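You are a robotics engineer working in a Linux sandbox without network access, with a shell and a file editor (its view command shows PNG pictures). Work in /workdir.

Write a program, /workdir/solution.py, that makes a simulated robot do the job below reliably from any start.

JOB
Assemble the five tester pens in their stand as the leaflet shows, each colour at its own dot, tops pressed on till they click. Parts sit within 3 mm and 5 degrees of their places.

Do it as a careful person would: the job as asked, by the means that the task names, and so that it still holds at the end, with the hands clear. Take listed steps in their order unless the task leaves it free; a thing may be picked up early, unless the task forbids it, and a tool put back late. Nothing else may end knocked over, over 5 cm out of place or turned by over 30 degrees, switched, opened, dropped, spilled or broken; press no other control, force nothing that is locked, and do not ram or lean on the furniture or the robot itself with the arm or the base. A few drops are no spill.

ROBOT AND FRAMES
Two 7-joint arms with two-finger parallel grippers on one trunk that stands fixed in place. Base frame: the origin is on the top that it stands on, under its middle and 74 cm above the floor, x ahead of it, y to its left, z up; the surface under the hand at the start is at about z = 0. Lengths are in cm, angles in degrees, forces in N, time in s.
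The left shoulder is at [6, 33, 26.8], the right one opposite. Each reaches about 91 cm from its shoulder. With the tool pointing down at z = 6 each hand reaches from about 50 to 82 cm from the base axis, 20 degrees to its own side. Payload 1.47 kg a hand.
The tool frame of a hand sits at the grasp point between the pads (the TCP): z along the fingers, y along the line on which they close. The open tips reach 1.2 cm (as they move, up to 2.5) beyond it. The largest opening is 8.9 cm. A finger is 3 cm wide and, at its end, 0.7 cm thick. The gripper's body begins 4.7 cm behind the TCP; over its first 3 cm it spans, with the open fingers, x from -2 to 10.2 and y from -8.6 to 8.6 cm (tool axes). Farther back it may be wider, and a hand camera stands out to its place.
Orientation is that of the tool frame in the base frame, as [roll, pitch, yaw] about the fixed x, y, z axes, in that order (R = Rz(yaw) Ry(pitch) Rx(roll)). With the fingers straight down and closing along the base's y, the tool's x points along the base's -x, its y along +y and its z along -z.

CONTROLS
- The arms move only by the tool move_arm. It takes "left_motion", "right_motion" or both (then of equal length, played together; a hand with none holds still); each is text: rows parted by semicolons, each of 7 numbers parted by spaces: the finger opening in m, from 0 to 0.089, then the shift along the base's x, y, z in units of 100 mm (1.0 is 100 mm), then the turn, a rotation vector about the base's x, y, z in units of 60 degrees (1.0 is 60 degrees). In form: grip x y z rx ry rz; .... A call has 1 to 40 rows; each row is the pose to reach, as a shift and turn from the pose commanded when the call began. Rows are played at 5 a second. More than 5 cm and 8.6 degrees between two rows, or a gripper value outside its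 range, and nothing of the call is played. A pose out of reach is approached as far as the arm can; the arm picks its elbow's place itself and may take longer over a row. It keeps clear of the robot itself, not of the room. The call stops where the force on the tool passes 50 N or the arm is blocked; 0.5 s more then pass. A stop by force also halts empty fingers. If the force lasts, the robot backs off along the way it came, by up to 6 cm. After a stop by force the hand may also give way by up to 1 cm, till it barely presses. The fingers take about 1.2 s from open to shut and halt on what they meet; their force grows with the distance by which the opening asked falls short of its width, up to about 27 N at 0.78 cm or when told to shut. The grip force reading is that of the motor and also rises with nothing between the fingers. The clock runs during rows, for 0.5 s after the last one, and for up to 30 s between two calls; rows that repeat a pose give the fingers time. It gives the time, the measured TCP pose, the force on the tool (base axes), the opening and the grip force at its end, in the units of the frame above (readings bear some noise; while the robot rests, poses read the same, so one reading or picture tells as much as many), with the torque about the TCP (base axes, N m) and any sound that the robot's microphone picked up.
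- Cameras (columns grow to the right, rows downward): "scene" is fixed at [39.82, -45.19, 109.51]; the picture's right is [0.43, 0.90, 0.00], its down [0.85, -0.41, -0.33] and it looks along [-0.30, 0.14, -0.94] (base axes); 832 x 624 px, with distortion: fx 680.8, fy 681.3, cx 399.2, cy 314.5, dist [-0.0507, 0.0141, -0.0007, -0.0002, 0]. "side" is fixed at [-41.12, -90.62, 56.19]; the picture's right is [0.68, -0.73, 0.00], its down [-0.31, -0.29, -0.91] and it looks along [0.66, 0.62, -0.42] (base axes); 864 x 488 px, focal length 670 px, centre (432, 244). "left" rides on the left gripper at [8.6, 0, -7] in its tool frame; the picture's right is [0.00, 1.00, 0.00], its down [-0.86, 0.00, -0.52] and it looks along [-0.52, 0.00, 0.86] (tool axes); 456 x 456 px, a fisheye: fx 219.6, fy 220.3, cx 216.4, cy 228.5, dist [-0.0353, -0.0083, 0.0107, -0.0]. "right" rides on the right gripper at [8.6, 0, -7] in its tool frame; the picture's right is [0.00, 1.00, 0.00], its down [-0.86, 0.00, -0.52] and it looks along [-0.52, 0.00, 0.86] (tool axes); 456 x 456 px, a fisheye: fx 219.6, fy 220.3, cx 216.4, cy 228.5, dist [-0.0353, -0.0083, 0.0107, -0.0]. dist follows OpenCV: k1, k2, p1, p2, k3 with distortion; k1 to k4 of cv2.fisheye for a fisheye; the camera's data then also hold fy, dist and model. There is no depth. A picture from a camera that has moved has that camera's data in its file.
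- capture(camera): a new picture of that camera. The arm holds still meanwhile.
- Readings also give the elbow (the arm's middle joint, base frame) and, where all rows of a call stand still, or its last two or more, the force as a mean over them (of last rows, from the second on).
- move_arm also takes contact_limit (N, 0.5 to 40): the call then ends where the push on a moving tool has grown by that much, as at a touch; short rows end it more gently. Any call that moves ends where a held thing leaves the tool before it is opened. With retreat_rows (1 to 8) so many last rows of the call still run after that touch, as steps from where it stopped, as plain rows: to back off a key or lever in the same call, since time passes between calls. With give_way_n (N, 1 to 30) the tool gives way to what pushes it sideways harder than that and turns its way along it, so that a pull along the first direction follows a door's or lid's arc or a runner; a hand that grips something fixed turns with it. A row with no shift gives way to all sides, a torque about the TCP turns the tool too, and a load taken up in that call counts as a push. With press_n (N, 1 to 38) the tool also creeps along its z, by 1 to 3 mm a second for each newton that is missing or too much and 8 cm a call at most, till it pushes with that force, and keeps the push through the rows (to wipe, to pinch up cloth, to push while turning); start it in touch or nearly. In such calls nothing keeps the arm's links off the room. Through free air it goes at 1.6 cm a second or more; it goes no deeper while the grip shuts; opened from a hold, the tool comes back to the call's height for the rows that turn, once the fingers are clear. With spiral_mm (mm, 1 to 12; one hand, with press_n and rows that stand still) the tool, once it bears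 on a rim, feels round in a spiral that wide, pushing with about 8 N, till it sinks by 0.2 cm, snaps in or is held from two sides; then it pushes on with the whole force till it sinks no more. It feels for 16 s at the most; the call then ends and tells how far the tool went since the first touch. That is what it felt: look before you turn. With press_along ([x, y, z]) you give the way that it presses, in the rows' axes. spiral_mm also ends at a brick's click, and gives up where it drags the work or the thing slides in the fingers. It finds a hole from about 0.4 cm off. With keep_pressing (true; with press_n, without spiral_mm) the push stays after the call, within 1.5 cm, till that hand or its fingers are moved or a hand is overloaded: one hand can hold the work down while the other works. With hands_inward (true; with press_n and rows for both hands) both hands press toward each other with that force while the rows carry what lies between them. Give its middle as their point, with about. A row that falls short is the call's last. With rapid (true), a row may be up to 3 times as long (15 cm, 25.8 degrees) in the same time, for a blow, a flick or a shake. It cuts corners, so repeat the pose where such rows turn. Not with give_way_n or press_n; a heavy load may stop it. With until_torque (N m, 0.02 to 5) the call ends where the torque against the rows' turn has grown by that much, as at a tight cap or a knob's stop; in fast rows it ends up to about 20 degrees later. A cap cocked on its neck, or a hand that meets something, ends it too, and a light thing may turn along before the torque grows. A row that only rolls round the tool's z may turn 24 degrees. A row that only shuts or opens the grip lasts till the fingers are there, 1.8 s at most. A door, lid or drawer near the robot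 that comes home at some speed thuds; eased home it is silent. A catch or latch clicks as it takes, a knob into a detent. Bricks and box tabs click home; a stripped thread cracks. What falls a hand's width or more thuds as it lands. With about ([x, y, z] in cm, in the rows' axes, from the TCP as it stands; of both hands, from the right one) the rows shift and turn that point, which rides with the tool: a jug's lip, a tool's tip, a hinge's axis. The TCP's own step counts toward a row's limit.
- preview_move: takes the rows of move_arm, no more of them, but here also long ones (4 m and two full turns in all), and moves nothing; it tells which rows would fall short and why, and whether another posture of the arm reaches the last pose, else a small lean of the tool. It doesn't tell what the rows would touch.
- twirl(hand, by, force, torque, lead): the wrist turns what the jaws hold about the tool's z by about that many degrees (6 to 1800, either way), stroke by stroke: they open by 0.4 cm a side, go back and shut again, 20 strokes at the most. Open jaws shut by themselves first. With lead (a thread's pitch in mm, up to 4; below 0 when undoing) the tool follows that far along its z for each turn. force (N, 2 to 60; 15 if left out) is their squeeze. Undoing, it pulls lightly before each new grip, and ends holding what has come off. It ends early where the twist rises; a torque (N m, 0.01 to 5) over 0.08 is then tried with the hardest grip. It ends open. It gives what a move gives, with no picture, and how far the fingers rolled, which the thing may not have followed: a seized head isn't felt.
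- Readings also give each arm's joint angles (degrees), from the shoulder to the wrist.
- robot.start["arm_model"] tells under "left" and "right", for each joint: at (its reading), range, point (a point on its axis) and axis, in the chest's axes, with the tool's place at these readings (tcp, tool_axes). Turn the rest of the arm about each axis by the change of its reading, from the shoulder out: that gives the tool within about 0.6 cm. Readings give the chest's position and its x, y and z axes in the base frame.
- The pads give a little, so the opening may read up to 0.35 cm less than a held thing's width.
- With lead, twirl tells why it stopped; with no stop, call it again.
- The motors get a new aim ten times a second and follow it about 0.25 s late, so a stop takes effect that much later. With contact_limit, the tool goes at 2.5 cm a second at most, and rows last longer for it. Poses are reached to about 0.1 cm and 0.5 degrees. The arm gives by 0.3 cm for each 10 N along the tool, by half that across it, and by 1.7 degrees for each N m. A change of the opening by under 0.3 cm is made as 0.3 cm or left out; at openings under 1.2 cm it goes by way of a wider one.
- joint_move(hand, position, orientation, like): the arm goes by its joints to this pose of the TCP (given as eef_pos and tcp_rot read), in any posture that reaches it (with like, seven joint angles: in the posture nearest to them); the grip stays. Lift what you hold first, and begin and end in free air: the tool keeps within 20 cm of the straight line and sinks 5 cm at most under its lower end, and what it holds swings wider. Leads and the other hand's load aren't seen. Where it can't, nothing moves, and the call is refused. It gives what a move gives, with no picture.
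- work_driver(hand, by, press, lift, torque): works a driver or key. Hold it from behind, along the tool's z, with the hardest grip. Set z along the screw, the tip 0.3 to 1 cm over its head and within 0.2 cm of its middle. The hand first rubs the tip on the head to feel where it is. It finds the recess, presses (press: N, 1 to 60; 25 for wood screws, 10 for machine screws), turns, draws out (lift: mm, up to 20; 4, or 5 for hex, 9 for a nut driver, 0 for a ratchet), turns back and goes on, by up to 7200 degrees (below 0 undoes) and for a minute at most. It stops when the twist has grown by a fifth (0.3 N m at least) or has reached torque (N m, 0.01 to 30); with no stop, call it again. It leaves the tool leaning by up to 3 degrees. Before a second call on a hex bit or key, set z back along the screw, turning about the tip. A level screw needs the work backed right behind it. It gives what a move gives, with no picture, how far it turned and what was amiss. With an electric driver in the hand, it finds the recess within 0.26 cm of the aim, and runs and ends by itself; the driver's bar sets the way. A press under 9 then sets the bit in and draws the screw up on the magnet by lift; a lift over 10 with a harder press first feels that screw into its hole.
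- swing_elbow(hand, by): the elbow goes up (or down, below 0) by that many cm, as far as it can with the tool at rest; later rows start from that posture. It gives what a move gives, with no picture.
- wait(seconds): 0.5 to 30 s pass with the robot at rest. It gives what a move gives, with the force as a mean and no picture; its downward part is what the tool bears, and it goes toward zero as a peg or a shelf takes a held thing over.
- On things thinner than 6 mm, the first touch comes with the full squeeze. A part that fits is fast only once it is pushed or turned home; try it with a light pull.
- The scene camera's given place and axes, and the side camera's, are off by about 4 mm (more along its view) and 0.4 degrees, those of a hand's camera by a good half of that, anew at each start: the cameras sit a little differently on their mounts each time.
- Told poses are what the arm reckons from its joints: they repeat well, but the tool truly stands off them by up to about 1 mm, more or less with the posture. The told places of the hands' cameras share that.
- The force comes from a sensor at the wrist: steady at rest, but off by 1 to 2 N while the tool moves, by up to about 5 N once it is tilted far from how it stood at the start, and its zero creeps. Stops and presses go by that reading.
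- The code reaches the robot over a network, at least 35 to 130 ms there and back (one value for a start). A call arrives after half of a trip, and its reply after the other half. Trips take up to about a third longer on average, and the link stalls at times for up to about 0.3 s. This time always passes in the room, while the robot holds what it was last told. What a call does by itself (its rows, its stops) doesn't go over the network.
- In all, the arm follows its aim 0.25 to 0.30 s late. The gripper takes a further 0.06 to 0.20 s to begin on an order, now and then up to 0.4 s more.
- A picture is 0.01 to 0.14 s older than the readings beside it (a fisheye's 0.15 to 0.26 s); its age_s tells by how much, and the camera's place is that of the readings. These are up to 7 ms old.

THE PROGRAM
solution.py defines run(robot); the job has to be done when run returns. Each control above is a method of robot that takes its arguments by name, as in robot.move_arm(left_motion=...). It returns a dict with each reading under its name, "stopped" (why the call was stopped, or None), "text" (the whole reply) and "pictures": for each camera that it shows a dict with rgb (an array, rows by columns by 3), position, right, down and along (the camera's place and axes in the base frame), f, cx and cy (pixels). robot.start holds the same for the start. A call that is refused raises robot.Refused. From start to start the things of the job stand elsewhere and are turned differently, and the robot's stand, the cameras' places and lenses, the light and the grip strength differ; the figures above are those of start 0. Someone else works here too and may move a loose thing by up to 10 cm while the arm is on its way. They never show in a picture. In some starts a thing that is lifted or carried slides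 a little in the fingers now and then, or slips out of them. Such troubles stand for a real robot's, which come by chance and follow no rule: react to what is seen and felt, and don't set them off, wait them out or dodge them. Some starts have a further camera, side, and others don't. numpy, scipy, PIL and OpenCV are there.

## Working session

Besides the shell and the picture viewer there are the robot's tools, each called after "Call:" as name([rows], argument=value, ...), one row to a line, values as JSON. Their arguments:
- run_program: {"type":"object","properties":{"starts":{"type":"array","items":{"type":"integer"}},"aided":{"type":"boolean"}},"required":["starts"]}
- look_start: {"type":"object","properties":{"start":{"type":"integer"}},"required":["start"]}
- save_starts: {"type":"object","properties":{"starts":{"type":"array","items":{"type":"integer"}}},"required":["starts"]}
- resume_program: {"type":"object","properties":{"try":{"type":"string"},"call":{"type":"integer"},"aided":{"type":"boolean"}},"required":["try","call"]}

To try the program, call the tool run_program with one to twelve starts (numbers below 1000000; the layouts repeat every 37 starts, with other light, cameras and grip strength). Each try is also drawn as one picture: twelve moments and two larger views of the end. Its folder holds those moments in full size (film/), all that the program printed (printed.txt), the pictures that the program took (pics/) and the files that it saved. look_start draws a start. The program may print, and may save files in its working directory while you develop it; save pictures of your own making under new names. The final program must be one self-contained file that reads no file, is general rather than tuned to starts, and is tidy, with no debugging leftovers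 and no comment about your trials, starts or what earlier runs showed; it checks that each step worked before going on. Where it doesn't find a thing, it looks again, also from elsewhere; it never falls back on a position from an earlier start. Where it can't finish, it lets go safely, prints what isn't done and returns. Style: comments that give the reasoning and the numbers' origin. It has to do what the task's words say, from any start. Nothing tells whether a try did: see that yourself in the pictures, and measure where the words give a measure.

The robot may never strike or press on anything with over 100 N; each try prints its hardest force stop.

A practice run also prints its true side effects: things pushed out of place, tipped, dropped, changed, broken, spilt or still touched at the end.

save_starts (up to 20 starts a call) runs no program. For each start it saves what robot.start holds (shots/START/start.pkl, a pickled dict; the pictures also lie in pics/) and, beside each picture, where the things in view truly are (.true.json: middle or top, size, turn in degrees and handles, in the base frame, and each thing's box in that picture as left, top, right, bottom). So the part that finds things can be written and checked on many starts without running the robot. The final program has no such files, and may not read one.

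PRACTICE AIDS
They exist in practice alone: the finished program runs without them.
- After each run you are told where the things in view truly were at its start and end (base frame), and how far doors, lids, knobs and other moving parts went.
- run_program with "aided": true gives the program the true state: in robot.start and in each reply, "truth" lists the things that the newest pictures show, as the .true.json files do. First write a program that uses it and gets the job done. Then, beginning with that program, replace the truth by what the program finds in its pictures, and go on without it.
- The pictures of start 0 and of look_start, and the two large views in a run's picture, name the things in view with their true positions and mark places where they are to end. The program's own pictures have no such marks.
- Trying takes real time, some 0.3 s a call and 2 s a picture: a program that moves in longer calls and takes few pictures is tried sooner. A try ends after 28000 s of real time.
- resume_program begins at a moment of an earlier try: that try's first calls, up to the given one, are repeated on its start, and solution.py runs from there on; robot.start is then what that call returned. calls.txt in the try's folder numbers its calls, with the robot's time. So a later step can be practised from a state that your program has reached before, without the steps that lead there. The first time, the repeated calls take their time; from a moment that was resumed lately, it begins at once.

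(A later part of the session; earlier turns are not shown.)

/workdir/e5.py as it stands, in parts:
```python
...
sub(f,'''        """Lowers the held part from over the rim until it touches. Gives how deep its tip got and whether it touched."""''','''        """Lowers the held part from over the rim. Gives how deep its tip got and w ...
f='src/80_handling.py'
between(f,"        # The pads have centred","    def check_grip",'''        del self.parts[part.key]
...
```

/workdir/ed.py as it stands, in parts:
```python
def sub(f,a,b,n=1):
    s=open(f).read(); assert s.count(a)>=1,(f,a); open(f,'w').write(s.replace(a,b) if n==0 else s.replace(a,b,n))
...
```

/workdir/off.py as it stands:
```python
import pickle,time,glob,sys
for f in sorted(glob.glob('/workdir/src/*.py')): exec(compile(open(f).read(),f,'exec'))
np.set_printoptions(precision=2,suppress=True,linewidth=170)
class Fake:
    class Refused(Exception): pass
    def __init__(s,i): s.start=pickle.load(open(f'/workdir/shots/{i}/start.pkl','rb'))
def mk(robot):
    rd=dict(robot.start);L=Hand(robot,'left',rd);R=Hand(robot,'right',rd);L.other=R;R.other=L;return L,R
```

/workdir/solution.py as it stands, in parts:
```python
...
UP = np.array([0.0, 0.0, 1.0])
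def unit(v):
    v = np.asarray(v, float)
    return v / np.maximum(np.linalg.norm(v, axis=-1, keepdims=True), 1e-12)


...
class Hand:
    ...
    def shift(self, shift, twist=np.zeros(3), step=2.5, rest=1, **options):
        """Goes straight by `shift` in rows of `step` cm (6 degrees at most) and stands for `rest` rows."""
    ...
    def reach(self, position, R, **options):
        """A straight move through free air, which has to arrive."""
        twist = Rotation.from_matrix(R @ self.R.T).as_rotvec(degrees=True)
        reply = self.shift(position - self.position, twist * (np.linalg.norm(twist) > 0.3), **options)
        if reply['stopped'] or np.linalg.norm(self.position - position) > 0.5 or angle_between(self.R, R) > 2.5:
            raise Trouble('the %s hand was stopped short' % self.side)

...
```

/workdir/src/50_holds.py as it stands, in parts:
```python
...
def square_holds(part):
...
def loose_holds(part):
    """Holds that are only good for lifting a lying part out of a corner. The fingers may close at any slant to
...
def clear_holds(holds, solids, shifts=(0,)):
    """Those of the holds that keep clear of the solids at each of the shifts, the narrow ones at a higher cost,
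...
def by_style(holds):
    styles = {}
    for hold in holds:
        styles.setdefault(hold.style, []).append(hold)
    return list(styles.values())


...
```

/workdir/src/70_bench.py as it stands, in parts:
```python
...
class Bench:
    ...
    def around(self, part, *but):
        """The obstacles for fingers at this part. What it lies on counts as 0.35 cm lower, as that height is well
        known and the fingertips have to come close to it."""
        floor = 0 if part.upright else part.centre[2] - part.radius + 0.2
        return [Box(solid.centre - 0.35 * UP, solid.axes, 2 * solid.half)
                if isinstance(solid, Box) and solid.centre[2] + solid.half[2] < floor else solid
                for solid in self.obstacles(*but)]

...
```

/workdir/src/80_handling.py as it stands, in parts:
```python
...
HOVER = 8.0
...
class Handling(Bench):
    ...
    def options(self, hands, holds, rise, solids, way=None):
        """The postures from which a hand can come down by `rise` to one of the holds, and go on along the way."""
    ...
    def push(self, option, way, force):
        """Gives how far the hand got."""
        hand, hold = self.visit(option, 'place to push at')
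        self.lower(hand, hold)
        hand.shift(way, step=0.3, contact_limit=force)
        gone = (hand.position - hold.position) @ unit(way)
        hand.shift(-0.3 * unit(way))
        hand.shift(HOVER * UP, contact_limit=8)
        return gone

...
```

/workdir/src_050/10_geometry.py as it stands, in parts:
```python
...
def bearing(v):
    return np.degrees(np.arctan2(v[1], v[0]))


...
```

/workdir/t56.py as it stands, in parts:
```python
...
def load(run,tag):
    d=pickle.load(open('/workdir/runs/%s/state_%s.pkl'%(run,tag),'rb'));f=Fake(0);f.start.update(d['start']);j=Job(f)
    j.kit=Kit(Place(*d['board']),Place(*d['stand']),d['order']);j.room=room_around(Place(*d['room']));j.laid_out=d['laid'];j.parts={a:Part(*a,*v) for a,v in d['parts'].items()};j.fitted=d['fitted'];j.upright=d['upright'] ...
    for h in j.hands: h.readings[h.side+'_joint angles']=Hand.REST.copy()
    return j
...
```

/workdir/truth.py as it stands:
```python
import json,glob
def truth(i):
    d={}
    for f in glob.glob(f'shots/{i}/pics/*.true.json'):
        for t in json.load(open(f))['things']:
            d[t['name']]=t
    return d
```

```bash
cd /workdir; grep -n "^  #4[23][0-9] " runs/053_start213/all.txt | cut -c1-300; echo; grep -n "^  #5[34][0-9] " runs/053_start187/all.txt | cut -c1-300; sed -n 1,129p src/50_holds.py
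```

```text
324:  #420 move l [20.78, 3.2, 23.26] F [-0.6, 0.4, 0.4] w 2.18 [] let_go fit [79.4, -22.1, -6.0, 137.5, -16.5, 72.3, -57.9]
325:  #421 join l [23.84, -16.87, 21.74] F [-0.5, 0.9, 0.9] w 2.18 [] <genexpr> travel [74.7, 0.4, -5.2, 124.5, 4.9, 36.8, -17.8]
326:  #422 join l [19.75, -26.23, 10.31] F [-0.4, 0.7, 0.8] w 2.18 [] <genexpr> travel [83.8, 24.9, -6.9, 112.0, 4.1, 25.8, -0.5]
327:  #425 move r [39.24, -24.09, 78.26] F [0.1, 1.6, 2.7] w 4.99 [] set_opening visit [14.6, -45.0, 0.2, 105.0, 0.4, 40.0, 0.0]
328:  #426 join l [46.69, -9.3, 48.47] F [-0.7, 0.8, 1.0] w 2.18 [] <genexpr> travel [47.6, -9.9, -1.8, 108.6, 2.9, 32.6, -1.1]
329:  #427 join l [39.28, 24.11, 78.19] F [-0.9, 0.6, 0.6] w 2.18 [] <genexpr> travel [15.2, -45.0, -0.1, 105.1, 0.1, 40.1, -0.4]
330:  #428 join r [43.14, -41.62, 36.08] F [0.6, 0.7, 1.3] w 4.99 [] <genexpr> travel [-4.6, -36.8, -10.0, 134.8, 2.1, 59.7, 62.7]
331:  #429 join r [38.54, -43.2, 28.1] F [1.3, 0.4, 0.3] w 4.99 [] <genexpr> travel [-10.5, -34.6, -10.5, 141.4, 3.6, 64.2, 80.0]
332:  #430 join r [25.63, -40.34, 15.06] F [1.0, 0.5, 1.4] w 4.99 [] <genexpr> travel [-23.0, -29.1, -11.5, 156.4, 9.1, 74.0, 141.6]
333:  #431 move r [25.67, -40.35, 9.08] F [0.7, 0.5, 1.4] w 4.99 [] reach lower [-22.2, -20.1, -12.2, 161.0, 11.2, 61.0, 137.4]
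334:  #432 move r [25.69, -40.37, 7.05] F [0.9, 0.4, 1.4] w 4.99 [] lower push [-21.7, -16.2, -12.4, 162.0, 12.6, 56.3, 135.6]
335:  #433 move r [26.0, -36.14, 7.22] F [1.4, -10.2, 3.0] w 5.18 [] push f [-17.7, -21.7, -7.6, 166.4, 16.8, 54.9, 141.5]
336:  #434 move r [25.91, -36.22, 7.17] F [1.8, -4.2, 2.6] w 5.09 [] push f [-17.9, -21.2, -7.9, 166.3, 16.8, 55.0, 140.8]
337:  #435 move r [25.76, -36.21, 7.53] F [0.0, -2.8, 2.2] w 5.06 ['stopped in row 1 (right hand): the force on the tool changed by as much as was asked; the commanded pose now l'] push f [-18.2, -22.3, -7.7, 166.3, 16.3, 56.0, 141.4]
338:  #436 join r [29.09, -30.68, 11.56] F [0.7, 0.1, 0.6] w 4.99 [] <genexpr> travel [5.9, -27.7, -10.3, 161.4, 7.8, 59.5, 91.5]
339:  #437 join r [30.32, -23.6, 16.09] F [0.8, -0.1, 0.6] w 4.99 [] <genexpr> travel [27.7, -32.1, -11.2, 156.1, 0.7, 63.1, 40.1]
340:  #438 join r [27.78, -14.32, 19.89] F [0.7, -0.2, 0.4] w 4.99 [] <genexpr> travel [54.5, -35.1, -15.6, 151.8, -4.9, 64.1, -28.3]
341:  #439 join r [21.59, -6.14, 23.73] F [0.8, -0.1, 0.6] w 4.99 [] <genexpr> travel [81.7, -38.2, -20.1, 147.8, -11.1, 64.9, -95.3]

410:  #530 move r [21.34, 11.96, 22.39] F [0.1, -0.8, -0.5] w 2.16 [] let_go fit [70.8, 41.7, 13.2, 62.3, -19.7, 121.0, -14.8]
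411:  #531 move r [21.34, 11.96, 22.36] F [0.1, -0.7, -0.5] w 8.51 [] set_opening visit [70.8, 41.7, 13.2, 62.3, -19.7, 121.0, -14.8]
412:  #532 join r [33.6, -1.94, 29.51] F [0.3, -0.3, -0.2] w 8.51 [] <genexpr> travel [63.6, 14.7, -2.8, 90.2, -20.6, 109.0, -54.0]
413:  #533 join r [36.88, -20.84, 28.87] F [0.3, -0.6, -0.4] w 8.51 [] <genexpr> travel [58.1, -12.3, -21.5, 118.9, -20.1, 96.0, -94.4]
414:  #534 join r [25.76, -27.84, 14.45] F [0.6, -0.3, -0.4] w 8.51 [] <genexpr> travel [53.8, -53.2, -53.2, 159.7, -21.7, 74.9, -153.6]
415:  #535 move r [25.81, -27.86, 8.39] F [0.6, -0.3, 0.0] w 8.51 [] reach lower [57.0, -44.8, -63.8, 164.3, -26.7, 61.6, -156.6]
416:  #536 move r [25.78, -27.91, 6.47] F [0.6, 0.1, -0.5] w 8.51 [] lower push [59.4, -41.2, -68.2, 165.3, -28.0, 56.6, -157.9]
417:  #537 move r [25.87, -23.58, 6.57] F [0.8, -9.1, 1.4] w 8.71 [] push f [68.3, -38.1, -66.5, 165.4, -23.5, 51.6, -152.0]
418:  #538 move r [25.88, -23.67, 6.51] F [1.0, -4.3, 1.0] w 8.6 [] push f [68.1, -38.3, -66.7, 165.5, -23.6, 51.5, -152.4]
419:  #539 move r [25.73, -23.65, 6.92] F [0.1, -1.0, 0.0] w 8.56 ['stopped in row 1 (right hand): the force on the tool changed by as much as was asked; the commanded pose now l'] push f [67.2, -39.3, -65.8, 165.5, -23.5, 52.7, -152.3]
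420:  #540 join r [22.01, 5.47, 23.79] F [0.5, -0.2, -0.2] w 8.51 [] <genexpr> travel [95.0, -11.4, -26.3, 126.1, -4.5, 64.5, -108.7]
421:  #543 join r [19.1, 2.91, 23.55] F [0.6, -0.7, -0.1] w 8.51 [] <genexpr> travel [100.9, -29.7, -26.9, 144.0, -21.4, 52.4, -152.6]
422:  #546 join r [23.3, 6.91, 24.86] F [0.3, 0.1, -0.3] w 8.51 [] <genexpr> travel [96.4, -3.6, -25.4, 116.4, -9.4, 72.5, -125.1]
423:  #547 join r [22.16, 12.16, 22.53] F [0.5, -0.1, -0.5] w 8.51 [] <genexpr> travel [89.5, 21.7, -20.5, 89.1, 1.3, 92.2, -96.7]
# ---------------------------------------------------------------- ways to hold a part

# Holds with the pads on the part's sides, from which it can be fitted. The fingers lean from square to its axis
# (0 degrees) toward its upper end (90); their leading corner lies `along` the axis and `depth` past it. A lying
# part has to be stood up, and a lean near 45 shares that quarter turn between taking and fitting.
# Each row: lean, along, depth, cost (how much less sure it is than the best).
SQUARE = {('barrel', False): ((40, 6.9, 1.1, 0), (35, 6.5, 1.0, 0.1), (30, 7.3, 1.0, 0.1), (40, 11.3, 1.2, 0.5),
                              (40, 7.0, 0.48, 2), (25, 7.4, 0.48, 2), (10, 7.7, 0.48, 2)),
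          ('barrel', True): ((90, 9.6, 1.5, 0), (70, 10.0, 1.1, 0.5), (50, 10.6, 1.1, 1)),
          ('refill', False): ((30, 10.2, 0.22, 0), (22, 10.4, 0.22, 0.2), (0, 11.5, 0.22, 0)),
          ('refill', True): ((90, 9.1, 1.5, 0), (70, 9.5, 1.0, 0.7), (50, 9.9, 0.9, 1.5)),
          ('top', False): ((30, 2.5, 0.55, 0), (38, 2.3, 0.55, 0.2), (45, 2.3, 0.55, 0.5), (22, 2.8, 0.55, 0.2),
                           (0, 3.9, 0.55, 0.3)),
          ('top', True): ((90, 1.4, 1.5, 0), (75, 1.9, 1.1, 0.5), (60, 2.4, 1.1, 1))}
# Gaps below the first figure rule a pose out; the second covers what seeing and moving are commonly off by.
LEAST_GAP, GOOD_GAP = 0.12, 0.4
# Among lying parts the fingers come down to 0.1 cm over the floor. Leaning ones need less room there.
FLOOR_GAP = 0.1
LEANS = np.outer((1, -1), (0.1, 10, 18, 25, 32, 40)).ravel()


class Hold:
    """A tool pose at a part, with the opening to come with and the one at which the fingers should meet it.
    Holds of one `style` have the part in the same place in the hand."""

    def __init__(self, part, position, R, opening, width, cost, style=None):
        self.part, self.position, self.R = part, position, R
        self.opening, self.width, self.cost, self.style = opening, width, cost, style

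    held = property(lambda self: self.gripped(self.part.in_tool(self.position, self.R), self.width))

    @staticmethod
    def gripped(part, width):
        """The pads centre a part (tool frame) and, unless they hold it from end to end, turn it square to them."""
        axis = part.axis if width > 2 else unit(part.axis * [1, 0, 1])
        return part.placed(part.centre * [1, 0, 1] - axis * part.length / 2, axis)

    def following(self, part):
        """The same hold on the part as it is seen to lie now."""
        swing = turn(UP, bearing(part.axis) - bearing(self.part.axis))
        position = part.centre + swing @ (self.position - self.part.centre)
        return Hold(part, position, swing @ self.R, self.opening, self.width, self.cost, self.style)

    def resembles(self, other):
        """Within 1.5 cm and 25 degrees."""
        return np.linalg.norm(self.position - other.position) < 1.5 and np.sum(self.R * other.R) > 2.81


def square_holds(part):
    width = 2 * part.radius
    if part.upright:
        normals = [unit(np.cross(part.axis, heading(a))) for a in range(0, 360, 15)]
    else:
        normals = [unit(UP - part.axis * part.axis[2])]
    holds = []
    for (lean, along, depth, cost), flip in itertools.product(SQUARE[part.kind, part.upright], (1, -1)):
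        c, s = np.cos(np.radians(lean)), np.sin(np.radians(lean))
        for normal in normals:
            R = tool_axes(-c * normal - s * part.axis, flip * (c * part.axis - s * normal))
            position = part.at(along) - depth * normal - R @ [1.5 * flip, 0, finger_reach(width)]
            holds.append(Hold(part, position, R, width + 1.0, width, cost, (lean, along, flip)))
    return holds


def on_corner(corner, yaw, lean, opening):
    """Tool poses with the fingers' low corners about these points, leaning by `lean` toward the heading `yaw`.
    A negative lean does the same with the hand turned half round."""
    side = np.where(np.signbit(lean), -1, 1)[:, None]
    c, s = np.cos(np.radians(lean))[:, None], np.abs(np.sin(np.radians(lean)))[:, None]
    z, x = -c * UP - s * heading(yaw), side * (c * heading(yaw) - s * UP)
    return corner - 1.5 * side * x - finger_reach(opening)[:, None] * z, np.stack([x, np.cross(z, x), z], -1)


def on_pad(along, lean, height):
    """How far inside a leaning pad's edges a point lies, at this height over its low corner and this far along
    the way it leans."""
    lean = np.radians(np.abs(lean))
    return np.minimum(along + np.minimum(height / np.tan(lean), 3 * np.cos(lean)), height * np.tan(lean) - along)


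def loose_holds(part):
    """Holds that are only good for lifting a lying part out of a corner. The fingers may close at any slant to
    its axis: it then turns between the pads until they meet its sides, or it is held from end to end."""
    yaw, lean, middle = (v.ravel() for v in np.meshgrid(np.arange(0, 360, 5), LEANS, np.arange(-3, 1, 0.1)))
    along, across = heading(yaw) @ part.outline().T + middle[:, None], heading(yaw + 90) @ part.outline().T
    slant = np.degrees(np.arcsin(np.abs(heading(yaw + 90) @ part.axis).clip(0, 1)))
    depth = part.radius - FLOOR_GAP
    inside, centred = on_pad(along, lean[:, None], depth), on_pad(middle, lean, depth)
    # Its middle should meet the pads, the more so the more it has to turn. At a steep slant both far corners must too.
    corners = np.minimum(*(np.where(v > v.max(1, keepdims=True) - 0.12, inside, -1).max(1) for v in (across, -across)))
    margin = np.where(slant > 40, np.minimum(corners, centred), centred + 0.5 - slant / 45)
    passed = on_pad(along, lean[:, None], 2 * depth) > -0.3
    low, high = np.where(passed, across, 0).min(1), np.where(passed, across, 0).max(1)
    width = np.minimum(np.where(slant > 70, high - low, 2 * part.radius), WIDEST)
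    corner = part.centre + heading(yaw + 90) * (low + high)[:, None] / 2 - heading(yaw) * middle[:, None] - depth * UP
    position, R = on_corner(corner, yaw, lean, width)
    # The pads' front edge should also be 0.4 cm past its axis, or it may be squeezed out.
    bite = depth * np.cos(np.radians(lean)) + middle * np.sin(np.radians(np.abs(lean)))
    cost = (np.abs(lean) / 40 + np.minimum(slant / 45, 0.3 + (90 - slant) / 30) + 3 * np.maximum(0, 0.9 - margin)
            + 8 * np.maximum(0, 0.42 - bite))
    return [Hold(part, position[k], R[k], high[k] - low[k] + 0.7, width[k], cost[k], (yaw[k] // 30, lean[k]))
            for k in np.nonzero((margin > 0.3) & (high - low + 0.7 < WIDEST))[0]]


def pad_pushes(point, way, depth):
    """Tool poses that push along the way with one finger's pad, whose low corner is `depth` under the point.
    The other finger goes ahead: beyond what is pushed or, with the hand tilted back, over it."""
    holds = []
    for (opening, tilt), side in itertools.product(((8.5, 14), (5.0, 24), (8.5, 0), (5.5, 0), (5.5, -20)), (90, -90)):
        lean, middle = (v.ravel() for v in np.meshgrid(LEANS, np.arange(-3, 1, 0.15)))
        yaw, lifted = np.full(len(lean), bearing(way) + side), turn(np.cross(way, UP), tilt)
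        position, R = on_corner(unit(way) * opening / 2, yaw, lean, np.full(len(lean), opening))
        corner = point - heading(yaw) * middle[:, None] + (0.7 * np.sin(np.radians(max(tilt, 0))) - depth) * UP
        margin = on_pad(middle, lean, depth)
        cost = np.abs(lean) / 40 + abs(tilt) / 30 + 2 * np.maximum(0, 1.2 - margin)
        holds += [Hold(None, corner[k] + lifted @ position[k], lifted @ R[k], opening, opening, cost[k],
                       (opening, tilt, side, lean[k])) for k in np.nonzero(margin > 0.2)[0]]
    return holds


def gripper_gaps(positions, R, openings, widths, solids):
    """The least gap from the gripper to the solids, as it comes down from above and closes, for each pose."""
    finger = np.vstack([FINGER_POINTS, KNUCKLE_BALLS])
    tips = finger[finger[:, 2] == 0]
    palm = PALM_BALLS + [0, 0, 0, 0.4]
    gaps, live = np.full(len(R), 9.0), np.arange(len(R))
    for shape, opening, rise in ((tips, openings, 0), (tips, widths, 0), (palm, None, 0), (finger, openings, 0),
                                 (finger, widths, 0), (finger, openings, 1.5), (finger, openings, 4), (palm, None, 4)):
        if not len(live):
```

```bash
cd /workdir; cat ed.py; python3 - <<'P'
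from ed import *
sub('src/80_handling.py','''        hand.shift(-0.3 * unit(way))
        hand.shift(HOVER * UP, contact_limit=8)
        return gone''','''        # Arm and fingers have given way by about 0.05 cm for each newton, and have to come free before they rise.
        hand.shift(-(0.1 + 0.05 * force) * unit(way))
        hand.reach(hand.position + HOVER * UP, hand.R, contact_limit=8)
        return gone''')
P
./build.sh dbg.py; grep -n "hand.reach(hand.position + HOVER" solution.py
```

```text
def sub(f,a,b,n=1):
    s=open(f).read(); assert s.count(a)>=1,(f,a); open(f,'w').write(s.replace(a,b) if n==0 else s.replace(a,b,n))
def between(f,a,b,new):
    s=open(f).read(); i=s.index(a); j=s.index(b,i) if b else len(s); open(f,'w').write(s[:i]+new+s[j:])
1679:        hand.reach(hand.position + HOVER * UP, hand.R, contact_limit=8)
```

Call:
run_program(starts=[224,250,261,287], aided=true)

```text
start 224: the program ran to its end; ended at 1151 s after 665 calls; force stops 0; side effects: none; picture: runs/054_start224/film.png
truly, at the start (base frame, cm): black pen barrel middle [21.9, 27.4, 2.7], turned -90.0 degrees; bare black refill middle [25.5, -16.3, 6.6], turned -90.0 degrees; blue pen barrel middle [21.9, 40.0, 2.7], turned -90.0 degrees; bare blue refill middle [25.5, -28.8, 6.6], turned -90.0 degrees; red pen barrel middle [21.9, 31.6, 2.7], turned -90.0 degrees; bare red refill middle [25.5, -20.4, 6.6], turned -90.0 degrees; green pen barrel middle [21.9, 23.2, 2.7], turned -90.0 degrees; bare green refill middle [25.5, -12.1, 6.6], turned -90.0 degrees; orange pen barrel middle [21.9, 35.8, 2.7], turned -90.0 degrees; bare orange refill middle [25.5, -24.6, 6.6], turned -90.0 degrees; black pen top middle [14.5, -22.5, 1.5], turned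 -143.0 degrees; blue pen top middle [22.4, -24.1, 1.5], turned -42.0 degrees; red pen top middle [20.2, -30.8, 1.5], turned -5.0 degrees; green pen top middle [17.6, -12.1, 3.5], turned -90.0 degrees; orange pen top middle [17.6, -16.3, 3.5], turned -90.0 degrees; tester pen leaflet middle [44.4, 4.3, 13.3], turned -94.0 degrees
truly, at the end (base frame, cm): black pen barrel middle [21.4, 17.4, 7.4], turned 162.0 degrees; bare black refill middle [21.3, 17.4, 6.9], turned -75.0 degrees; blue pen barrel middle [21.4, 13.1, 7.4], turned 122.0 degrees; bare blue refill middle [21.4, 13.2, 6.9], turned -78.0 degrees; red pen barrel middle [21.4, 8.8, 7.4], turned 158.0 degrees; bare red refill middle [21.4, 8.8, 6.9], turned -81.0 degrees; green pen barrel middle [21.6, 4.8, 7.4], turned 158.0 degrees; bare green refill middle [21.6, 4.8, 6.9], turned -89.0 degrees; orange pen barrel middle [21.6, 0.5, 7.4], turned 121.0 degrees; bare orange refill middle [21.6, 0.6, 6.9], turned -79.0 degrees; black pen top middle [21.4, 17.4, 14.3], turned 107.0 degrees; blue pen top middle [21.4, 13.1, 14.3], turned 107.0 degrees; red pen top middle [21.4, 8.8, 14.3], turned 81.0 degrees; green pen top middle [21.6, 4.8, 14.3], turned -93.0 degrees; orange pen top middle [21.6, 0.5, 14.3], turned -177.0 degrees
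  #116 REFUSED left 
  #156 REFUSED left 
#514 push r [  5.  24. -90. -18.] [-0.   4.6] f 15 c2.1 gone 4.3
  #550 review stand [20.71  9.04  5.93] 0.4 board [21.69  9.11  0.93] 0.6
  #574 LEANS red top [ 0.29  0.25 -0.03] tilt 3
#582 push r [  5.5   0.  -90.  -25. ] [-0.07  6.4 ] f 4 c4.0 gone 6.5
  #636 seat top red 3 [0.39 0.35 0.08] true [ 0.29  0.25 -0.03]
  #636 straighten top red
  #656 straight red top [-0.11 -0.25 -0.03] tilt 0
END missing [] n 665 cpu 91

start 250: the program ran to its end; ended at 1344 s after 782 calls; force stops 0; side effects: none; picture: runs/054_start250/film.png
truly, at the start (base frame, cm): black pen barrel middle [21.9, 17.4, 2.7], turned -90.0 degrees; bare black refill middle [25.5, -26.3, 6.6], turned -90.0 degrees; blue pen barrel middle [21.9, 30.0, 2.7], turned -90.0 degrees; bare blue refill middle [25.5, -38.8, 6.6], turned -90.0 degrees; red pen barrel middle [21.9, 21.6, 2.7], turned -90.0 degrees; bare red refill middle [25.5, -30.4, 6.6], turned -90.0 degrees; green pen barrel middle [21.9, 13.2, 2.7], turned -90.0 degrees; bare green refill middle [25.5, -22.1, 6.6], turned -90.0 degrees; orange pen barrel middle [21.9, 25.8, 2.7], turned -90.0 degrees; bare orange refill middle [25.5, -34.6, 6.6], turned -90.0 degrees; black pen top middle [17.6, -30.5, 3.5], turned -90.0 degrees; blue pen top middle [21.2, -32.1, 1.5], turned -5.0 degrees; red pen top middle [20.8, -35.3, 1.5], turned 15.0 degrees; green pen top middle [14.7, -23.1, 1.5], turned -31.0 degrees; orange pen top middle [17.6, -26.3, 3.5], turned -90.0 degrees; tester pen leaflet middle [44.3, -2.4, 13.3], turned -96.0 degrees
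truly, at the end (base frame, cm): black pen barrel middle [21.4, 7.1, 7.4], turned 157.0 degrees; bare black refill middle [21.4, 7.1, 6.9], turned -84.0 degrees; blue pen barrel middle [21.6, 3.0, 7.4], turned 157.0 degrees; bare blue refill middle [21.6, 3.0, 6.9], turned -57.0 degrees; red pen barrel middle [21.5, -1.4, 7.4], turned 160.0 degrees; bare red refill middle [21.5, -1.4, 6.9], turned -77.0 degrees; green pen barrel middle [21.6, -5.5, 7.4], turned 108.0 degrees; bare green refill middle [21.6, -5.5, 6.9], turned -84.0 degrees; orange pen barrel middle [21.7, -9.7, 7.4], turned 158.0 degrees; bare orange refill middle [21.7, -9.7, 6.9], turned -58.0 degrees; black pen top middle [21.4, 7.1, 14.3], turned 103.0 degrees; blue pen top middle [21.6, 3.0, 14.3], turned 21.0 degrees; red pen top middle [21.5, -1.4, 14.3], turned 137.0 degrees; green pen top middle [21.6, -5.5, 14.3], turned 29.0 degrees; orange pen top middle [21.7, -9.7, 14.3], turned 154.0 degrees
  #394 feel ('top', 'orange') -0.05* 0.62*
#446 push r [  5.  24. -90. -10.] [-0.   4.6] f 15 c1.8 gone 4.2
  #476 review stand [20.8  -1.22  5.88] 0.6 board [21.74 -1.09  0.91] 0.7
#554 push l [  5.5   0.  -90.   10. ] [-0.08  6.4 ] f 4 c3.8 gone 6.4
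#629 push l [  8.5  14.  -90.   -0.1] [ 0.08 -6.4 ] f 4 c1.9 gone 6.4
#649 push l [  5.   24.  -90.   -0.1] [ 0.05 -4.4 ] f 4 c2.2 gone 4.4
#662 push l [ 5. 24. 90. 10.] [ 0.03 -2.4 ] f 4 c7.2 gone 2.4
END missing [] n 782 cpu 113

start 261: the program ran to its end; ended at 1347 s after 798 calls; force stops 0; side effects: none; picture: runs/054_start261/film.png
truly, at the start (base frame, cm): black pen barrel middle [21.9, 27.4, 2.7], turned -90.0 degrees; bare black refill middle [25.5, -16.3, 6.6], turned -90.0 degrees; blue pen barrel middle [21.9, 40.0, 2.7], turned -90.0 degrees; bare blue refill middle [25.5, -28.8, 6.6], turned -90.0 degrees; red pen barrel middle [21.9, 31.6, 2.7], turned -90.0 degrees; bare red refill middle [25.5, -20.4, 6.6], turned -90.0 degrees; green pen barrel middle [21.9, 23.2, 2.7], turned -90.0 degrees; bare green refill middle [25.5, -12.1, 6.6], turned -90.0 degrees; orange pen barrel middle [21.9, 35.8, 2.7], turned -90.0 degrees; bare orange refill middle [25.5, -24.6, 6.6], turned -90.0 degrees; black pen top middle [14.5, -22.5, 1.5], turned -143.0 degrees; blue pen top middle [22.4, -24.1, 1.5], turned -42.0 degrees; red pen top middle [20.2, -30.8, 1.5], turned -5.0 degrees; green pen top middle [17.6, -12.1, 3.5], turned -90.0 degrees; orange pen top middle [17.6, -16.3, 3.5], turned -90.0 degrees; tester pen leaflet middle [44.4, 4.3, 13.3], turned -94.0 degrees
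truly, at the end (base frame, cm): black pen barrel middle [21.4, 17.0, 7.4], turned 130.0 degrees; bare black refill middle [21.4, 17.1, 6.9], turned -84.0 degrees; blue pen barrel middle [21.4, 12.9, 7.4], turned 126.0 degrees; bare blue refill middle [21.4, 12.9, 6.9], turned -68.0 degrees; red pen barrel middle [21.5, 8.6, 7.4], turned 128.0 degrees; bare red refill middle [21.4, 8.6, 6.9], turned -82.0 degrees; green pen barrel middle [21.5, 4.4, 7.4], turned 121.0 degrees; bare green refill middle [21.5, 4.5, 6.9], turned -93.0 degrees; orange pen barrel middle [21.6, 0.2, 7.4], turned 121.0 degrees; bare orange refill middle [21.6, 0.2, 6.9], turned -88.0 degrees; black pen top middle [14.6, -10.4, 1.5], turned -148.0 degrees; blue pen top middle [21.4, 12.9, 14.3], turned 59.0 degrees; red pen top middle [21.5, 8.6, 14.3], turned 84.0 degrees; green pen top middle [21.5, 4.4, 14.3], turned -104.0 degrees; orange pen top middle [21.6, 0.2, 14.3], turned -165.0 degrees
  #381 move l [17.47, -12.13, 13.62] F [0.1, 0.1, -0.7] w 0.29 ['stopped in row 5 (left hand): the held thing left the tool; the commanded pose is now the measured one']
Setback: the green top slipped from the fingers
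  #382 move l [17.46, -12.13, 13.59] F [0.2, 0.2, -0.6] w 0.29 []
  #383 search top green
#624 push l [ 8.5 14.  90.  -0.1] [0.  4.6] f 15 c2.8 gone 4.1
  #657 review stand [20.57  8.68  6.05] -0.1 board [21.54  8.73  0.93] 0.2
#687 push l [  8.5   0.  -90.  -10. ] [-0.02  6.4 ] f 4 c3.8 gone 3.5
#699 push l [  8.5  14.  -90.   18. ] [-0.02  6.4 ] f 4 c5.2 gone 6.4
#724 push l [  5.  24. -90. -18.] [-0.02  6.4 ] f 4 c10.1 gone 1.9
END missing [('top', 'black')] n 798 cpu 107

start 287: the program ran to its end; ended at 1393 s after 813 calls; force stops 0; side effects: none; picture: runs/054_start287/film.png
truly, at the start (base frame, cm): black pen barrel middle [21.9, 17.4, 2.7], turned -90.0 degrees; bare black refill middle [25.5, -26.3, 6.6], turned -90.0 degrees; blue pen barrel middle [21.9, 30.0, 2.7], turned -90.0 degrees; bare blue refill middle [25.5, -38.8, 6.6], turned -90.0 degrees; red pen barrel middle [21.9, 21.6, 2.7], turned -90.0 degrees; bare red refill middle [25.5, -30.4, 6.6], turned -90.0 degrees; green pen barrel middle [21.9, 13.2, 2.7], turned -90.0 degrees; bare green refill middle [25.5, -22.1, 6.6], turned -90.0 degrees; orange pen barrel middle [21.9, 25.8, 2.7], turned -90.0 degrees; bare orange refill middle [25.5, -34.6, 6.6], turned -90.0 degrees; black pen top middle [17.6, -30.5, 3.5], turned -90.0 degrees; blue pen top middle [21.2, -32.1, 1.5], turned -5.0 degrees; red pen top middle [20.8, -35.3, 1.5], turned 15.0 degrees; green pen top middle [14.7, -23.1, 1.5], turned -31.0 degrees; orange pen top middle [17.6, -26.3, 3.5], turned -90.0 degrees; tester pen leaflet middle [44.3, -2.4, 13.3], turned -96.0 degrees
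truly, at the end (base frame, cm): black pen barrel middle [21.5, 7.0, 7.4], turned 124.0 degrees; bare black refill middle [21.5, 7.0, 6.9], turned -90.0 degrees; blue pen barrel middle [21.5, 2.9, 7.4], turned 126.0 degrees; bare blue refill middle [21.5, 2.9, 6.9], turned -21.0 degrees; red pen barrel middle [21.5, -1.4, 7.4], turned 111.0 degrees; bare red refill middle [21.6, -1.3, 6.9], turned -57.0 degrees; green pen barrel middle [21.6, -5.6, 7.4], turned 113.0 degrees; bare green refill middle [21.6, -5.5, 6.9], turned -101.0 degrees; orange pen barrel middle [21.6, -9.7, 7.4], turned 113.0 degrees; bare orange refill middle [21.6, -9.7, 6.9], turned -56.0 degrees; black pen top middle [21.5, 7.0, 14.3], turned 160.0 degrees; blue pen top middle [21.5, 2.9, 14.3], turned -137.0 degrees; red pen top middle [21.5, -1.4, 14.3], turned 28.0 degrees; green pen top middle [21.6, -5.6, 14.3], turned 94.0 degrees; orange pen top middle [21.6, -9.7, 14.3], turned 169.0 degrees
#438 push r [  5.  24. -90. -10.] [0.  4.6] f 15 c1.7 gone 4.1
  #471 review stand [20.81 -1.3   5.94] 0.5 board [21.77 -1.16  0.93] 0.7
#542 push l [  5.5   0.  -90.   10. ] [-0.08  6.4 ] f 4 c3.8 gone 6.4
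  #552 other posture [ 48. -43.  -6. 122.  31.   1.  -1.] [ 37. -42.   2. 119.  57.   6. -22.]
#602 push l [  8.5  14.  -90.   -0.1] [ 0.08 -6.4 ] f 4 c1.8 gone 6.4
#620 push l [  5.   24.  -90.   -0.1] [ 0.05 -3.9 ] f 4 c2.2 gone 4.0
#638 push l [ 5.  24.  90.   0.1] [ 0.03 -2.4 ] f 4 c2.6 gone 2.5
  #662 other posture [ 32. -53.  -8. 121.  30.   5.  -1.] [ 20. -52.  -3. 118.  57.  12. -22.]
  #664 other posture [ 26. -90. -31. 141. 117.  24. -30.] [-19. -65. -27. 146. 122.  65.  -4.]
#734 take top red r [ 8. 10.] c4.2/10 op 3.4 [ 0.02 -0.01  0.01] tilt 90
  #751 move r [19.81, -44.01, 9.4] F [0.3, -0.5, 1.1] w 0.0 ['heard: thud', 'stopped in row 2 (right hand): the held thing left the tool; the commanded pose is now the measured one']
Setback: the right hand was stopped short
  #751 move r [19.81, -44.01, 9.4] F [0.3, -0.5, 1.1] w 0.0 ['heard: thud', 'stopped in ro
Setback: the red top slipped from the fingers
  #752 search top red
END missing [] n 813 cpu 138
```

```bash
cd /workdir; ls runs/054_start261; cat runs/054_start261/printed.txt; cat t56.py; cat tw.py
```

```text
all.txt
calls.txt
film
film.png
log.pkl
pics
printed.txt
solution.py
state_251.pkl
state_268.pkl
state_283.pkl
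state_303.pkl
state_323.pkl
state_340.pkl
state_344.pkl
state_347.pkl
state_351.pkl
state_372.pkl
state_383.pkl
state_487.pkl
state_508.pkl
state_527.pkl
state_530.pkl
state_562.pkl
state_582.pkl
state_586.pkl
state_614.pkl
state_624.pkl
state_657.pkl
state_673.pkl
state_678.pkl
state_687.pkl
state_690.pkl
state_699.pkl
state_717.pkl
state_724.pkl
state_739.pkl
state_754.pkl
state_770.pkl
state_787.pkl
state_barrel.pkl
state_refill.pkl
state_top.pkl
  #381 move l [17.47, -12.13, 13.62] F [0.1, 0.1, -0.7] w 0.29 ['stopped in row 5 (left hand): the held thing left the tool; the commanded pose is now the measured one']
Setback: the green top slipped from the fingers
  #382 move l [17.46, -12.13, 13.59] F [0.2, 0.2, -0.6] w 0.29 []
  #383 search top green
#624 push l [ 8.5 14.  90.  -0.1] [0.  4.6] f 15 c2.8 gone 4.1
  #657 review stand [20.57  8.68  6.05] -0.1 board [21.54  8.73  0.93] 0.2
#687 push l [  8.5   0.  -90.  -10. ] [-0.02  6.4 ] f 4 c3.8 gone 3.5
#699 push l [  8.5  14.  -90.   18. ] [-0.02  6.4 ] f 4 c5.2 gone 6.4
#724 push l [  5.  24. -90. -18.] [-0.02  6.4 ] f 4 c10.1 gone 1.9
END missing [('top', 'black')] n 798 cpu 107
from off import *
def load(run,tag):
    d=pickle.load(open('/workdir/runs/%s/state_%s.pkl'%(run,tag),'rb'));f=Fake(0);f.start.update(d['start']);j=Job(f)
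    j.kit=Kit(Place(*d['board']),Place(*d['stand']),d['order']);j.room=room_around(Place(*d['room']));j.laid_out=d['laid'];j.parts={a:Part(*a,*v) for a,v in d['parts'].items()};j.fitted=d['fitted'];j.upright=d['upright'];j.board_home=d['home']
    for h in j.hands: h.readings[h.side+'_joint angles']=Hand.REST.copy()
    return j
if __name__=='__main__':
    j=load('049_start142',656);p=j.parts['top','blue'];print(p.centre,p.axis,j.kit.stand.origin)
    solids=j.around(p,p.key)
    for g in by_style(square_holds(p)):
        h=g[0];cl=clear_holds([h],solids)
        st=standing_holds(h.held,j.kit.hole('blue')+6.6*UP,h.width);so=j.obstacles(p.key,*j.fitted.intersection(pen('blue')));c2=clear_holds(st,so)
        print(h.style,len(cl),len(c2),[(hd.side,len(j.options([hd],cl,HOVER,solids)),len(j.fittings(hd,h.held,h.width))) for hd in j.hands])
# truth-based world for offline tests
from off import *
from truth import truth
def world(i):
    t=truth(i)
    bl=[v for k,v in t.items() if 'barrel' in k];rf=[v for k,v in t.items() if 'refill' in k]
    Sx=np.median([v['centre'][0] for v in bl])-1.1 if bl else np.median([v['centre'][0] for v in rf])-4.7
    off={'blue':34.5,'orange':30.3,'red':26.1,'black':21.9,'green':17.7}
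    Sy=np.median([v['centre'][1]-off[v['name'].split()[0]] for v in bl])
    I=np.eye(3)
    fix=dict(table=Box([0,0,-5],I,[400,400,10]),board=Box([Sx+.2,Sy,0.45],I,[15.5,75,0.9]),stand=Box([Sx,Sy,3.4],I,[7,23,5]),
      block=Box([Sx+4.7,Sy-26,3.15],I,[3.6,21,4.5]),rack=Box([Sx-3.2,Sy-26,1.7],I,[3.5,20.8,1.6]),
      rail1=Box([Sx+1.1-3.2,Sy+26.1,1.75],I,[1.2,21,1.7]),rail2=Box([Sx+1.1+3.2,Sy+26.1,1.75],I,[1.2,21,1.7]))
    parts={}
    for k,v in t.items():
        w=k.split()
        if 'barrel' in k: parts['barrel',w[0]]=Part('barrel',w[0],np.array(v['centre'])-[5.9,0,0],[1,0,0])
        elif 'refill' in k: parts['refill',w[1]]=Part('refill',w[1],np.array(v['centre'])-[0,0,5.25],[0,0,1])
        elif 'pen top' in k:
            a=UP if v['tilt']<20 else heading(v['yaw']+90)
            parts['top',w[0]]=Part('top',w[0],np.array(v['centre'])-1.8*a,a)
    return Sx,Sy,fix,parts
```

View /workdir/runs/054_start261/film.png

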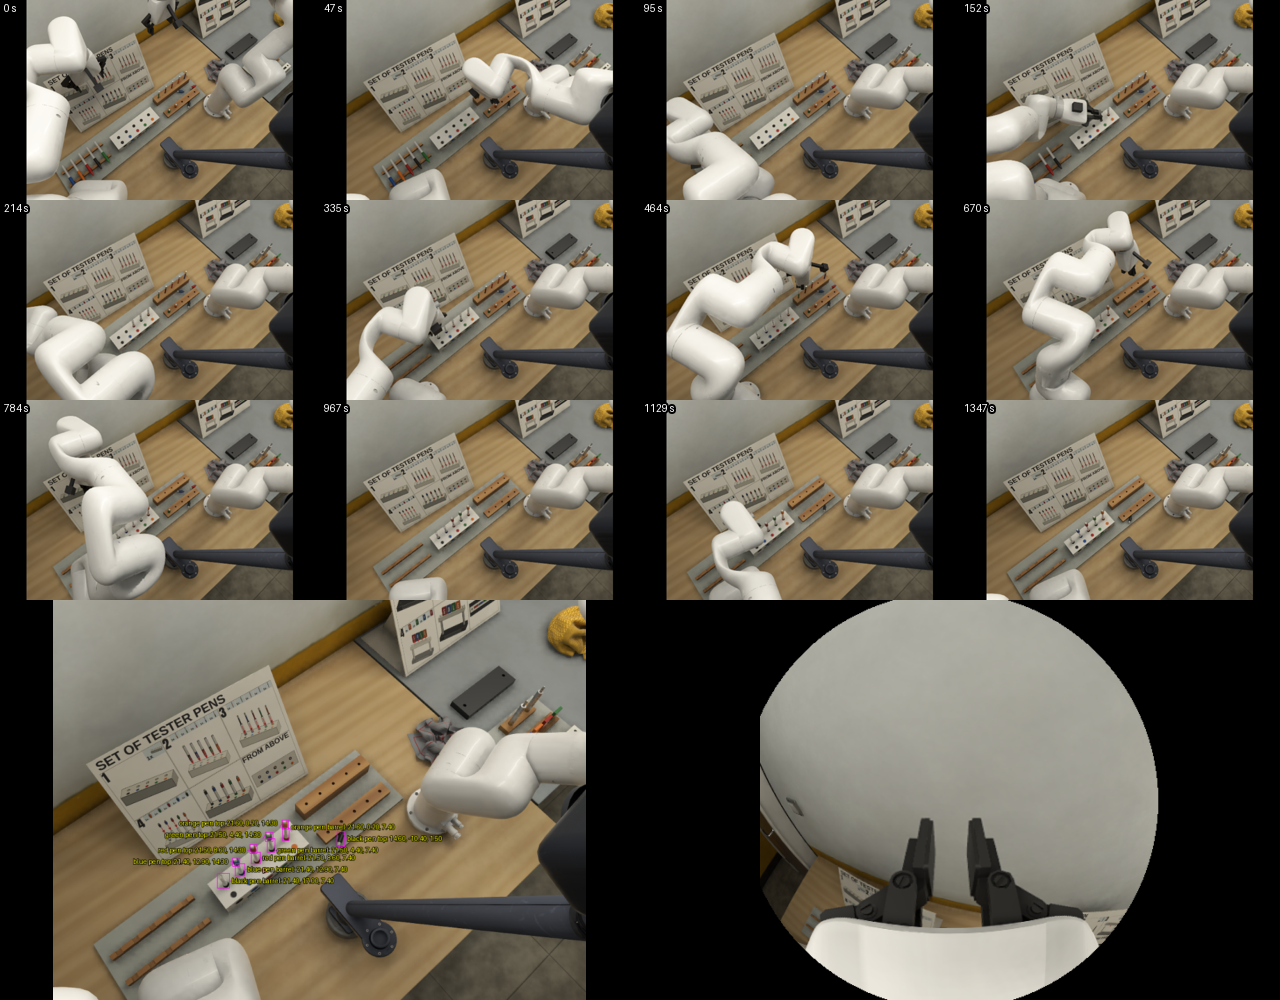

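```bash
cd /workdir; cat off.py; cat > t70.py <<'P'
from t56 import *
import sys
for tag in sys.argv[2:]:
    j=load(sys.argv[1],tag)
    keys=[k for k in j.parts if k[0]=='top' and k not in j.fitted]
    print(tag,'board',j.kit.board.origin,'%.1f'%j.kit.board.yaw,j.laid_out)
    for k in keys:
        p=j.parts[k];print(' ',k,p.centre,'%.0f'%bearing(p.axis))
        solids=j.around(p,p.key)
        for name,hs in (('square',square_holds(p)),('loose',loose_holds(p))):
            cl=clear_holds(hs,solids)
            print('   ',name,len(hs),len(cl),'best cost %.1f'%(cl[0].cost if cl else 99),[(hd.side,sum(len(j.options([hd],g[:24],HOVER,solids)) for g in by_style(cl))) for hd in j.hands])
P
OMP_NUM_THREADS=1 python3 t70.py 054_start261 673 687 690 699 717 724 739 787; grep -n "^  #\(6[6-9][0-9]\|7[0-9][0-9]\) " runs/054_start261/all.txt | cut -c1-200 | grep -v travel | head -60
```

```text
import pickle,time,glob,sys
for f in sorted(glob.glob('/workdir/src/*.py')): exec(compile(open(f).read(),f,'exec'))
np.set_printoptions(precision=2,suppress=True,linewidth=170)
class Fake:
    class Refused(Exception): pass
    def __init__(s,i): s.start=pickle.load(open(f'/workdir/shots/{i}/start.pkl','rb'))
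def mk(robot):
    rd=dict(robot.start);L=Hand(robot,'left',rd);R=Hand(robot,'right',rd);L.other=R;R.other=L;return L,R
673 board [21.54  8.73  0.93] 0.2 {('top', 'red'), ('top', 'blue')}
  ('top', 'black') [ 14.32 -19.34   1.58] 124
    square 10 0 best cost 99.0 [('left', 0), ('right', 0)]
    loose 8972 18 best cost 4.2 [('left', 28), ('right', 4)]
687 board [21.54  8.73  0.93] 0.2 {('top', 'red'), ('top', 'blue')}
  ('top', 'black') [ 14.37 -16.31   1.58] 130
    square 10 0 best cost 99.0 [('left', 0), ('right', 0)]
    loose 8988 0 best cost 99.0 [('left', 0), ('right', 0)]
690 board [21.54  8.73  0.93] 0.2 {('top', 'red'), ('top', 'blue')}
  ('top', 'black') [ 14.5  -16.48   1.58] 126
    square 10 0 best cost 99.0 [('left', 0), ('right', 0)]
    loose 8986 0 best cost 99.0 [('left', 0), ('right', 0)]
699 board [21.54  8.73  0.93] 0.2 {('top', 'red'), ('top', 'blue')}
  ('top', 'black') [ 14.48 -10.47   1.58] 126
    square 10 0 best cost 99.0 [('left', 0), ('right', 0)]
    loose 8986 0 best cost 99.0 [('left', 0), ('right', 0)]
717 board [21.54  8.73  0.93] 0.2 {('top', 'red'), ('top', 'blue')}
  ('top', 'black') [ 14.68 -11.34   1.58] 114
    square 10 0 best cost 99.0 [('left', 0), ('right', 0)]
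    loose 8972 8 best cost 4.8 [('left', 0), ('right', 0)]
724 board [21.54  8.73  0.93] 0.2 {('top', 'red'), ('top', 'blue')}
  ('top', 'black') [14.68 -9.83  1.58] 114
    square 10 0 best cost 99.0 [('left', 0), ('right', 0)]
    loose 8972 8 best cost 4.8 [('left', 0), ('right', 0)]
739 board [21.54  8.73  0.93] 0.2 {('top', 'red'), ('top', 'blue')}
  ('top', 'black') [ 14.56 -10.34   1.58] 122
    square 10 0 best cost 99.0 [('left', 0), ('right', 0)]
    loose 8976 0 best cost 99.0 [('left', 0), ('right', 0)]
787 board [21.54  8.73  0.93] 0.2 {('top', 'red'), ('top', 'blue')}
  ('top', 'black') [ 14.53 -10.34   1.58] 123
    square 10 0 best cost 99.0 [('left', 0), ('right', 0)]
    loose 8976 0 best cost 99.0 [('left', 0), ('right', 0)]
479:  #661 move l [21.44, 17.06, 16.72] F [-0.4, 0.0, 0.0] w 3.25 [] reach lower [33.7, -52.4, 12.0, 166.8, 10.5, 65.4, -53.5]
480:  #662 move l [21.41, 17.1, 14.75] F [-0.3, 0.2, 0.0] w 3.25 [] lower straighten [34.1, -50.9, 12.6, 169.5, 11.1, 61.2, -53.5]
481:  #663 move l [21.41, 17.1, 14.74] F [-0.4, 0.2, 0.0] w 1.17 [] set_opening straighten [34.1, -50.9, 12.6, 169.5, 11.1, 61.1, -53.5]
482:  #664 move l [21.42, 17.1, 14.74] F [-0.3, 0.2, -0.1] w 2.13 [] set_opening straighten [34.1, -50.9, 12.6, 169.5, 11.1, 61.1, -53.5]
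483:  #665 move l [21.39, 17.12, 19.68] F [-0.4, 0.0, -0.3] w 2.13 [] straighten f [33.5, -54.3, 10.8, 162.7, 9.3, 71.2, -53.3]
484:  #666 move l [21.4, 17.12, 19.68] F [-0.3, 0.1, -0.3] w 3.2 [] set_opening visit [33.5, -54.2, 10.9, 162.7, 9.3, 71.2, -53.3]
486:  #668 move l [21.34, 17.15, 16.68] F [-0.3, 0.0, -0.1] w 3.2 [] reach lower [6.5, -62.7, 36.6, 165.1, 33.2, 75.0, 15.4]
487:  #669 move l [21.43, 17.08, 16.69] F [-0.4, 0.1, -0.2] w 3.2 [] aim lower [6.3, -62.5, 36.8, 165.0, 33.2, 74.8, 15.3]
488:  #670 move l [21.41, 17.08, 14.65] F [-0.3, 0.1, -0.1] w 3.2 [] lower straighten [7.3, -60.9, 39.2, 167.4, 35.6, 70.9, 15.4]
489:  #671 move l [21.41, 17.08, 14.65] F [-0.3, 0.1, -0.1] w 1.17 [] set_opening straighten [7.3, -60.9, 39.2, 167.5, 35.6, 70.9, 15.4]
490:  #672 move l [21.41, 17.08, 14.64] F [-0.3, 0.0, -0.2] w 2.13 [] set_opening straighten [7.3, -60.9, 39.2, 167.5, 35.6, 70.9, 15.4]
491:  #673 move l [21.4, 17.06, 19.7] F [-0.2, 0.1, -0.3] w 2.13 [] straighten f [5.0, -63.7, 33.5, 160.8, 30.1, 80.0, 15.4]
495:  #679 move l [18.62, -15.03, 10.32] F [-0.4, 0.1, -0.2] w 8.53 [] set_opening visit [10.1, 22.7, 61.3, 128.9, -6.8, 32.6, -61.2]
499:  #683 move l [13.74, -17.29, 4.66] F [-0.3, 0.0, -0.1] w 8.53 [] reach lower [29.4, 37.3, 51.8, 116.3, -27.3, 44.8, -83.8]
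500:  #684 move l [13.75, -17.29, 2.6] F [-0.4, 0.1, -0.1] w 8.53 [] lower push [31.2, 39.5, 49.4, 116.3, -29.4, 42.6, -82.8]
501:  #685 move l [13.76, -13.71, 2.63] F [-0.4, 0.0, -0.2] w 8.53 ['stopped in row 14 (left hand): the force on the tool changed by as much as was asked; the commanded pose now l'] push f [25.4, 34.9
502:  #686 move l [13.73, -13.98, 2.6] F [-0.2, 0.1, -0.2] w 8.53 [] push f [25.9, 35.3, 51.9, 124.0, -28.6, 39.2, -83.9]
503:  #687 move l [13.75, -14.04, 10.62] F [-0.4, 0.1, -0.3] w 8.53 [] reach push [16.3, 26.4, 64.0, 122.7, -18.6, 48.7, -89.1]
508:  #694 move l [13.61, -14.8, 5.89] F [-0.3, 0.0, -0.2] w 8.53 [] reach lower [46.4, 33.3, 32.6, 106.3, -3.0, 62.6, 81.4]
509:  #695 move l [13.65, -14.91, 5.91] F [-0.3, 0.0, -0.3] w 8.53 [] aim lower [46.5, 33.5, 32.5, 105.9, -3.1, 62.7, 81.5]
510:  #696 move l [13.62, -14.87, 3.95] F [-0.3, 0.1, -0.2] w 8.53 [] lower push [47.1, 35.5, 31.7, 106.5, -3.9, 60.3, 81.5]
511:  #697 move l [13.58, -8.47, 3.96] F [-2.0, -0.8, 0.0] w 8.53 [] push f [41.2, 25.7, 33.6, 121.7, -0.2, 54.8, 76.7]
512:  #698 move l [13.63, -8.76, 3.97] F [-0.2, 0.1, -0.4] w 8.53 [] push f [41.5, 26.1, 33.4, 121.1, -0.4, 55.0, 77.1]
513:  #699 move l [13.57, -8.76, 11.93] F [-0.2, 0.0, -0.2] w 8.53 [] reach push [38.9, 16.2, 36.2, 118.4, 5.0, 66.4, 75.3]
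526:  #718 move l [15.86, -13.87, 13.56] F [0.0, 0.1, -0.1] w 4.99 [] set_opening visit [69.5, 16.0, 13.1, 111.5, -12.9, 64.4, -91.1]
528:  #720 move l [14.09, -12.31, 6.75] F [-0.1, 0.1, 0.0] w 4.99 [] reach lower [61.7, 32.5, 14.9, 100.7, 4.2, 75.1, -101.9]
529:  #721 move l [14.1, -12.34, 4.68] F [0.0, 0.2, 0.1] w 4.99 [] lower push [61.8, 34.6, 14.8, 101.0, 3.7, 72.6, -101.9]
530:  #722 move l [14.17, -10.42, 4.72] F [-0.2, 0.1, 0.0] w 4.99 ['stopped in row 9 (left hand): the force on the tool changed by as much as was asked; the commanded pose now li'] push f [60.5, 31.6,
531:  #723 move l [14.15, -10.74, 4.7] F [-0.1, 0.3, -0.2] w 4.99 [] push f [60.6, 32.1, 15.2, 105.3, 3.9, 71.0, -102.7]
532:  #724 move l [14.13, -10.78, 12.7] F [0.0, 0.2, -0.1] w 4.99 [] reach push [59.1, 24.7, 17.0, 102.2, 5.1, 81.4, -101.8]
```

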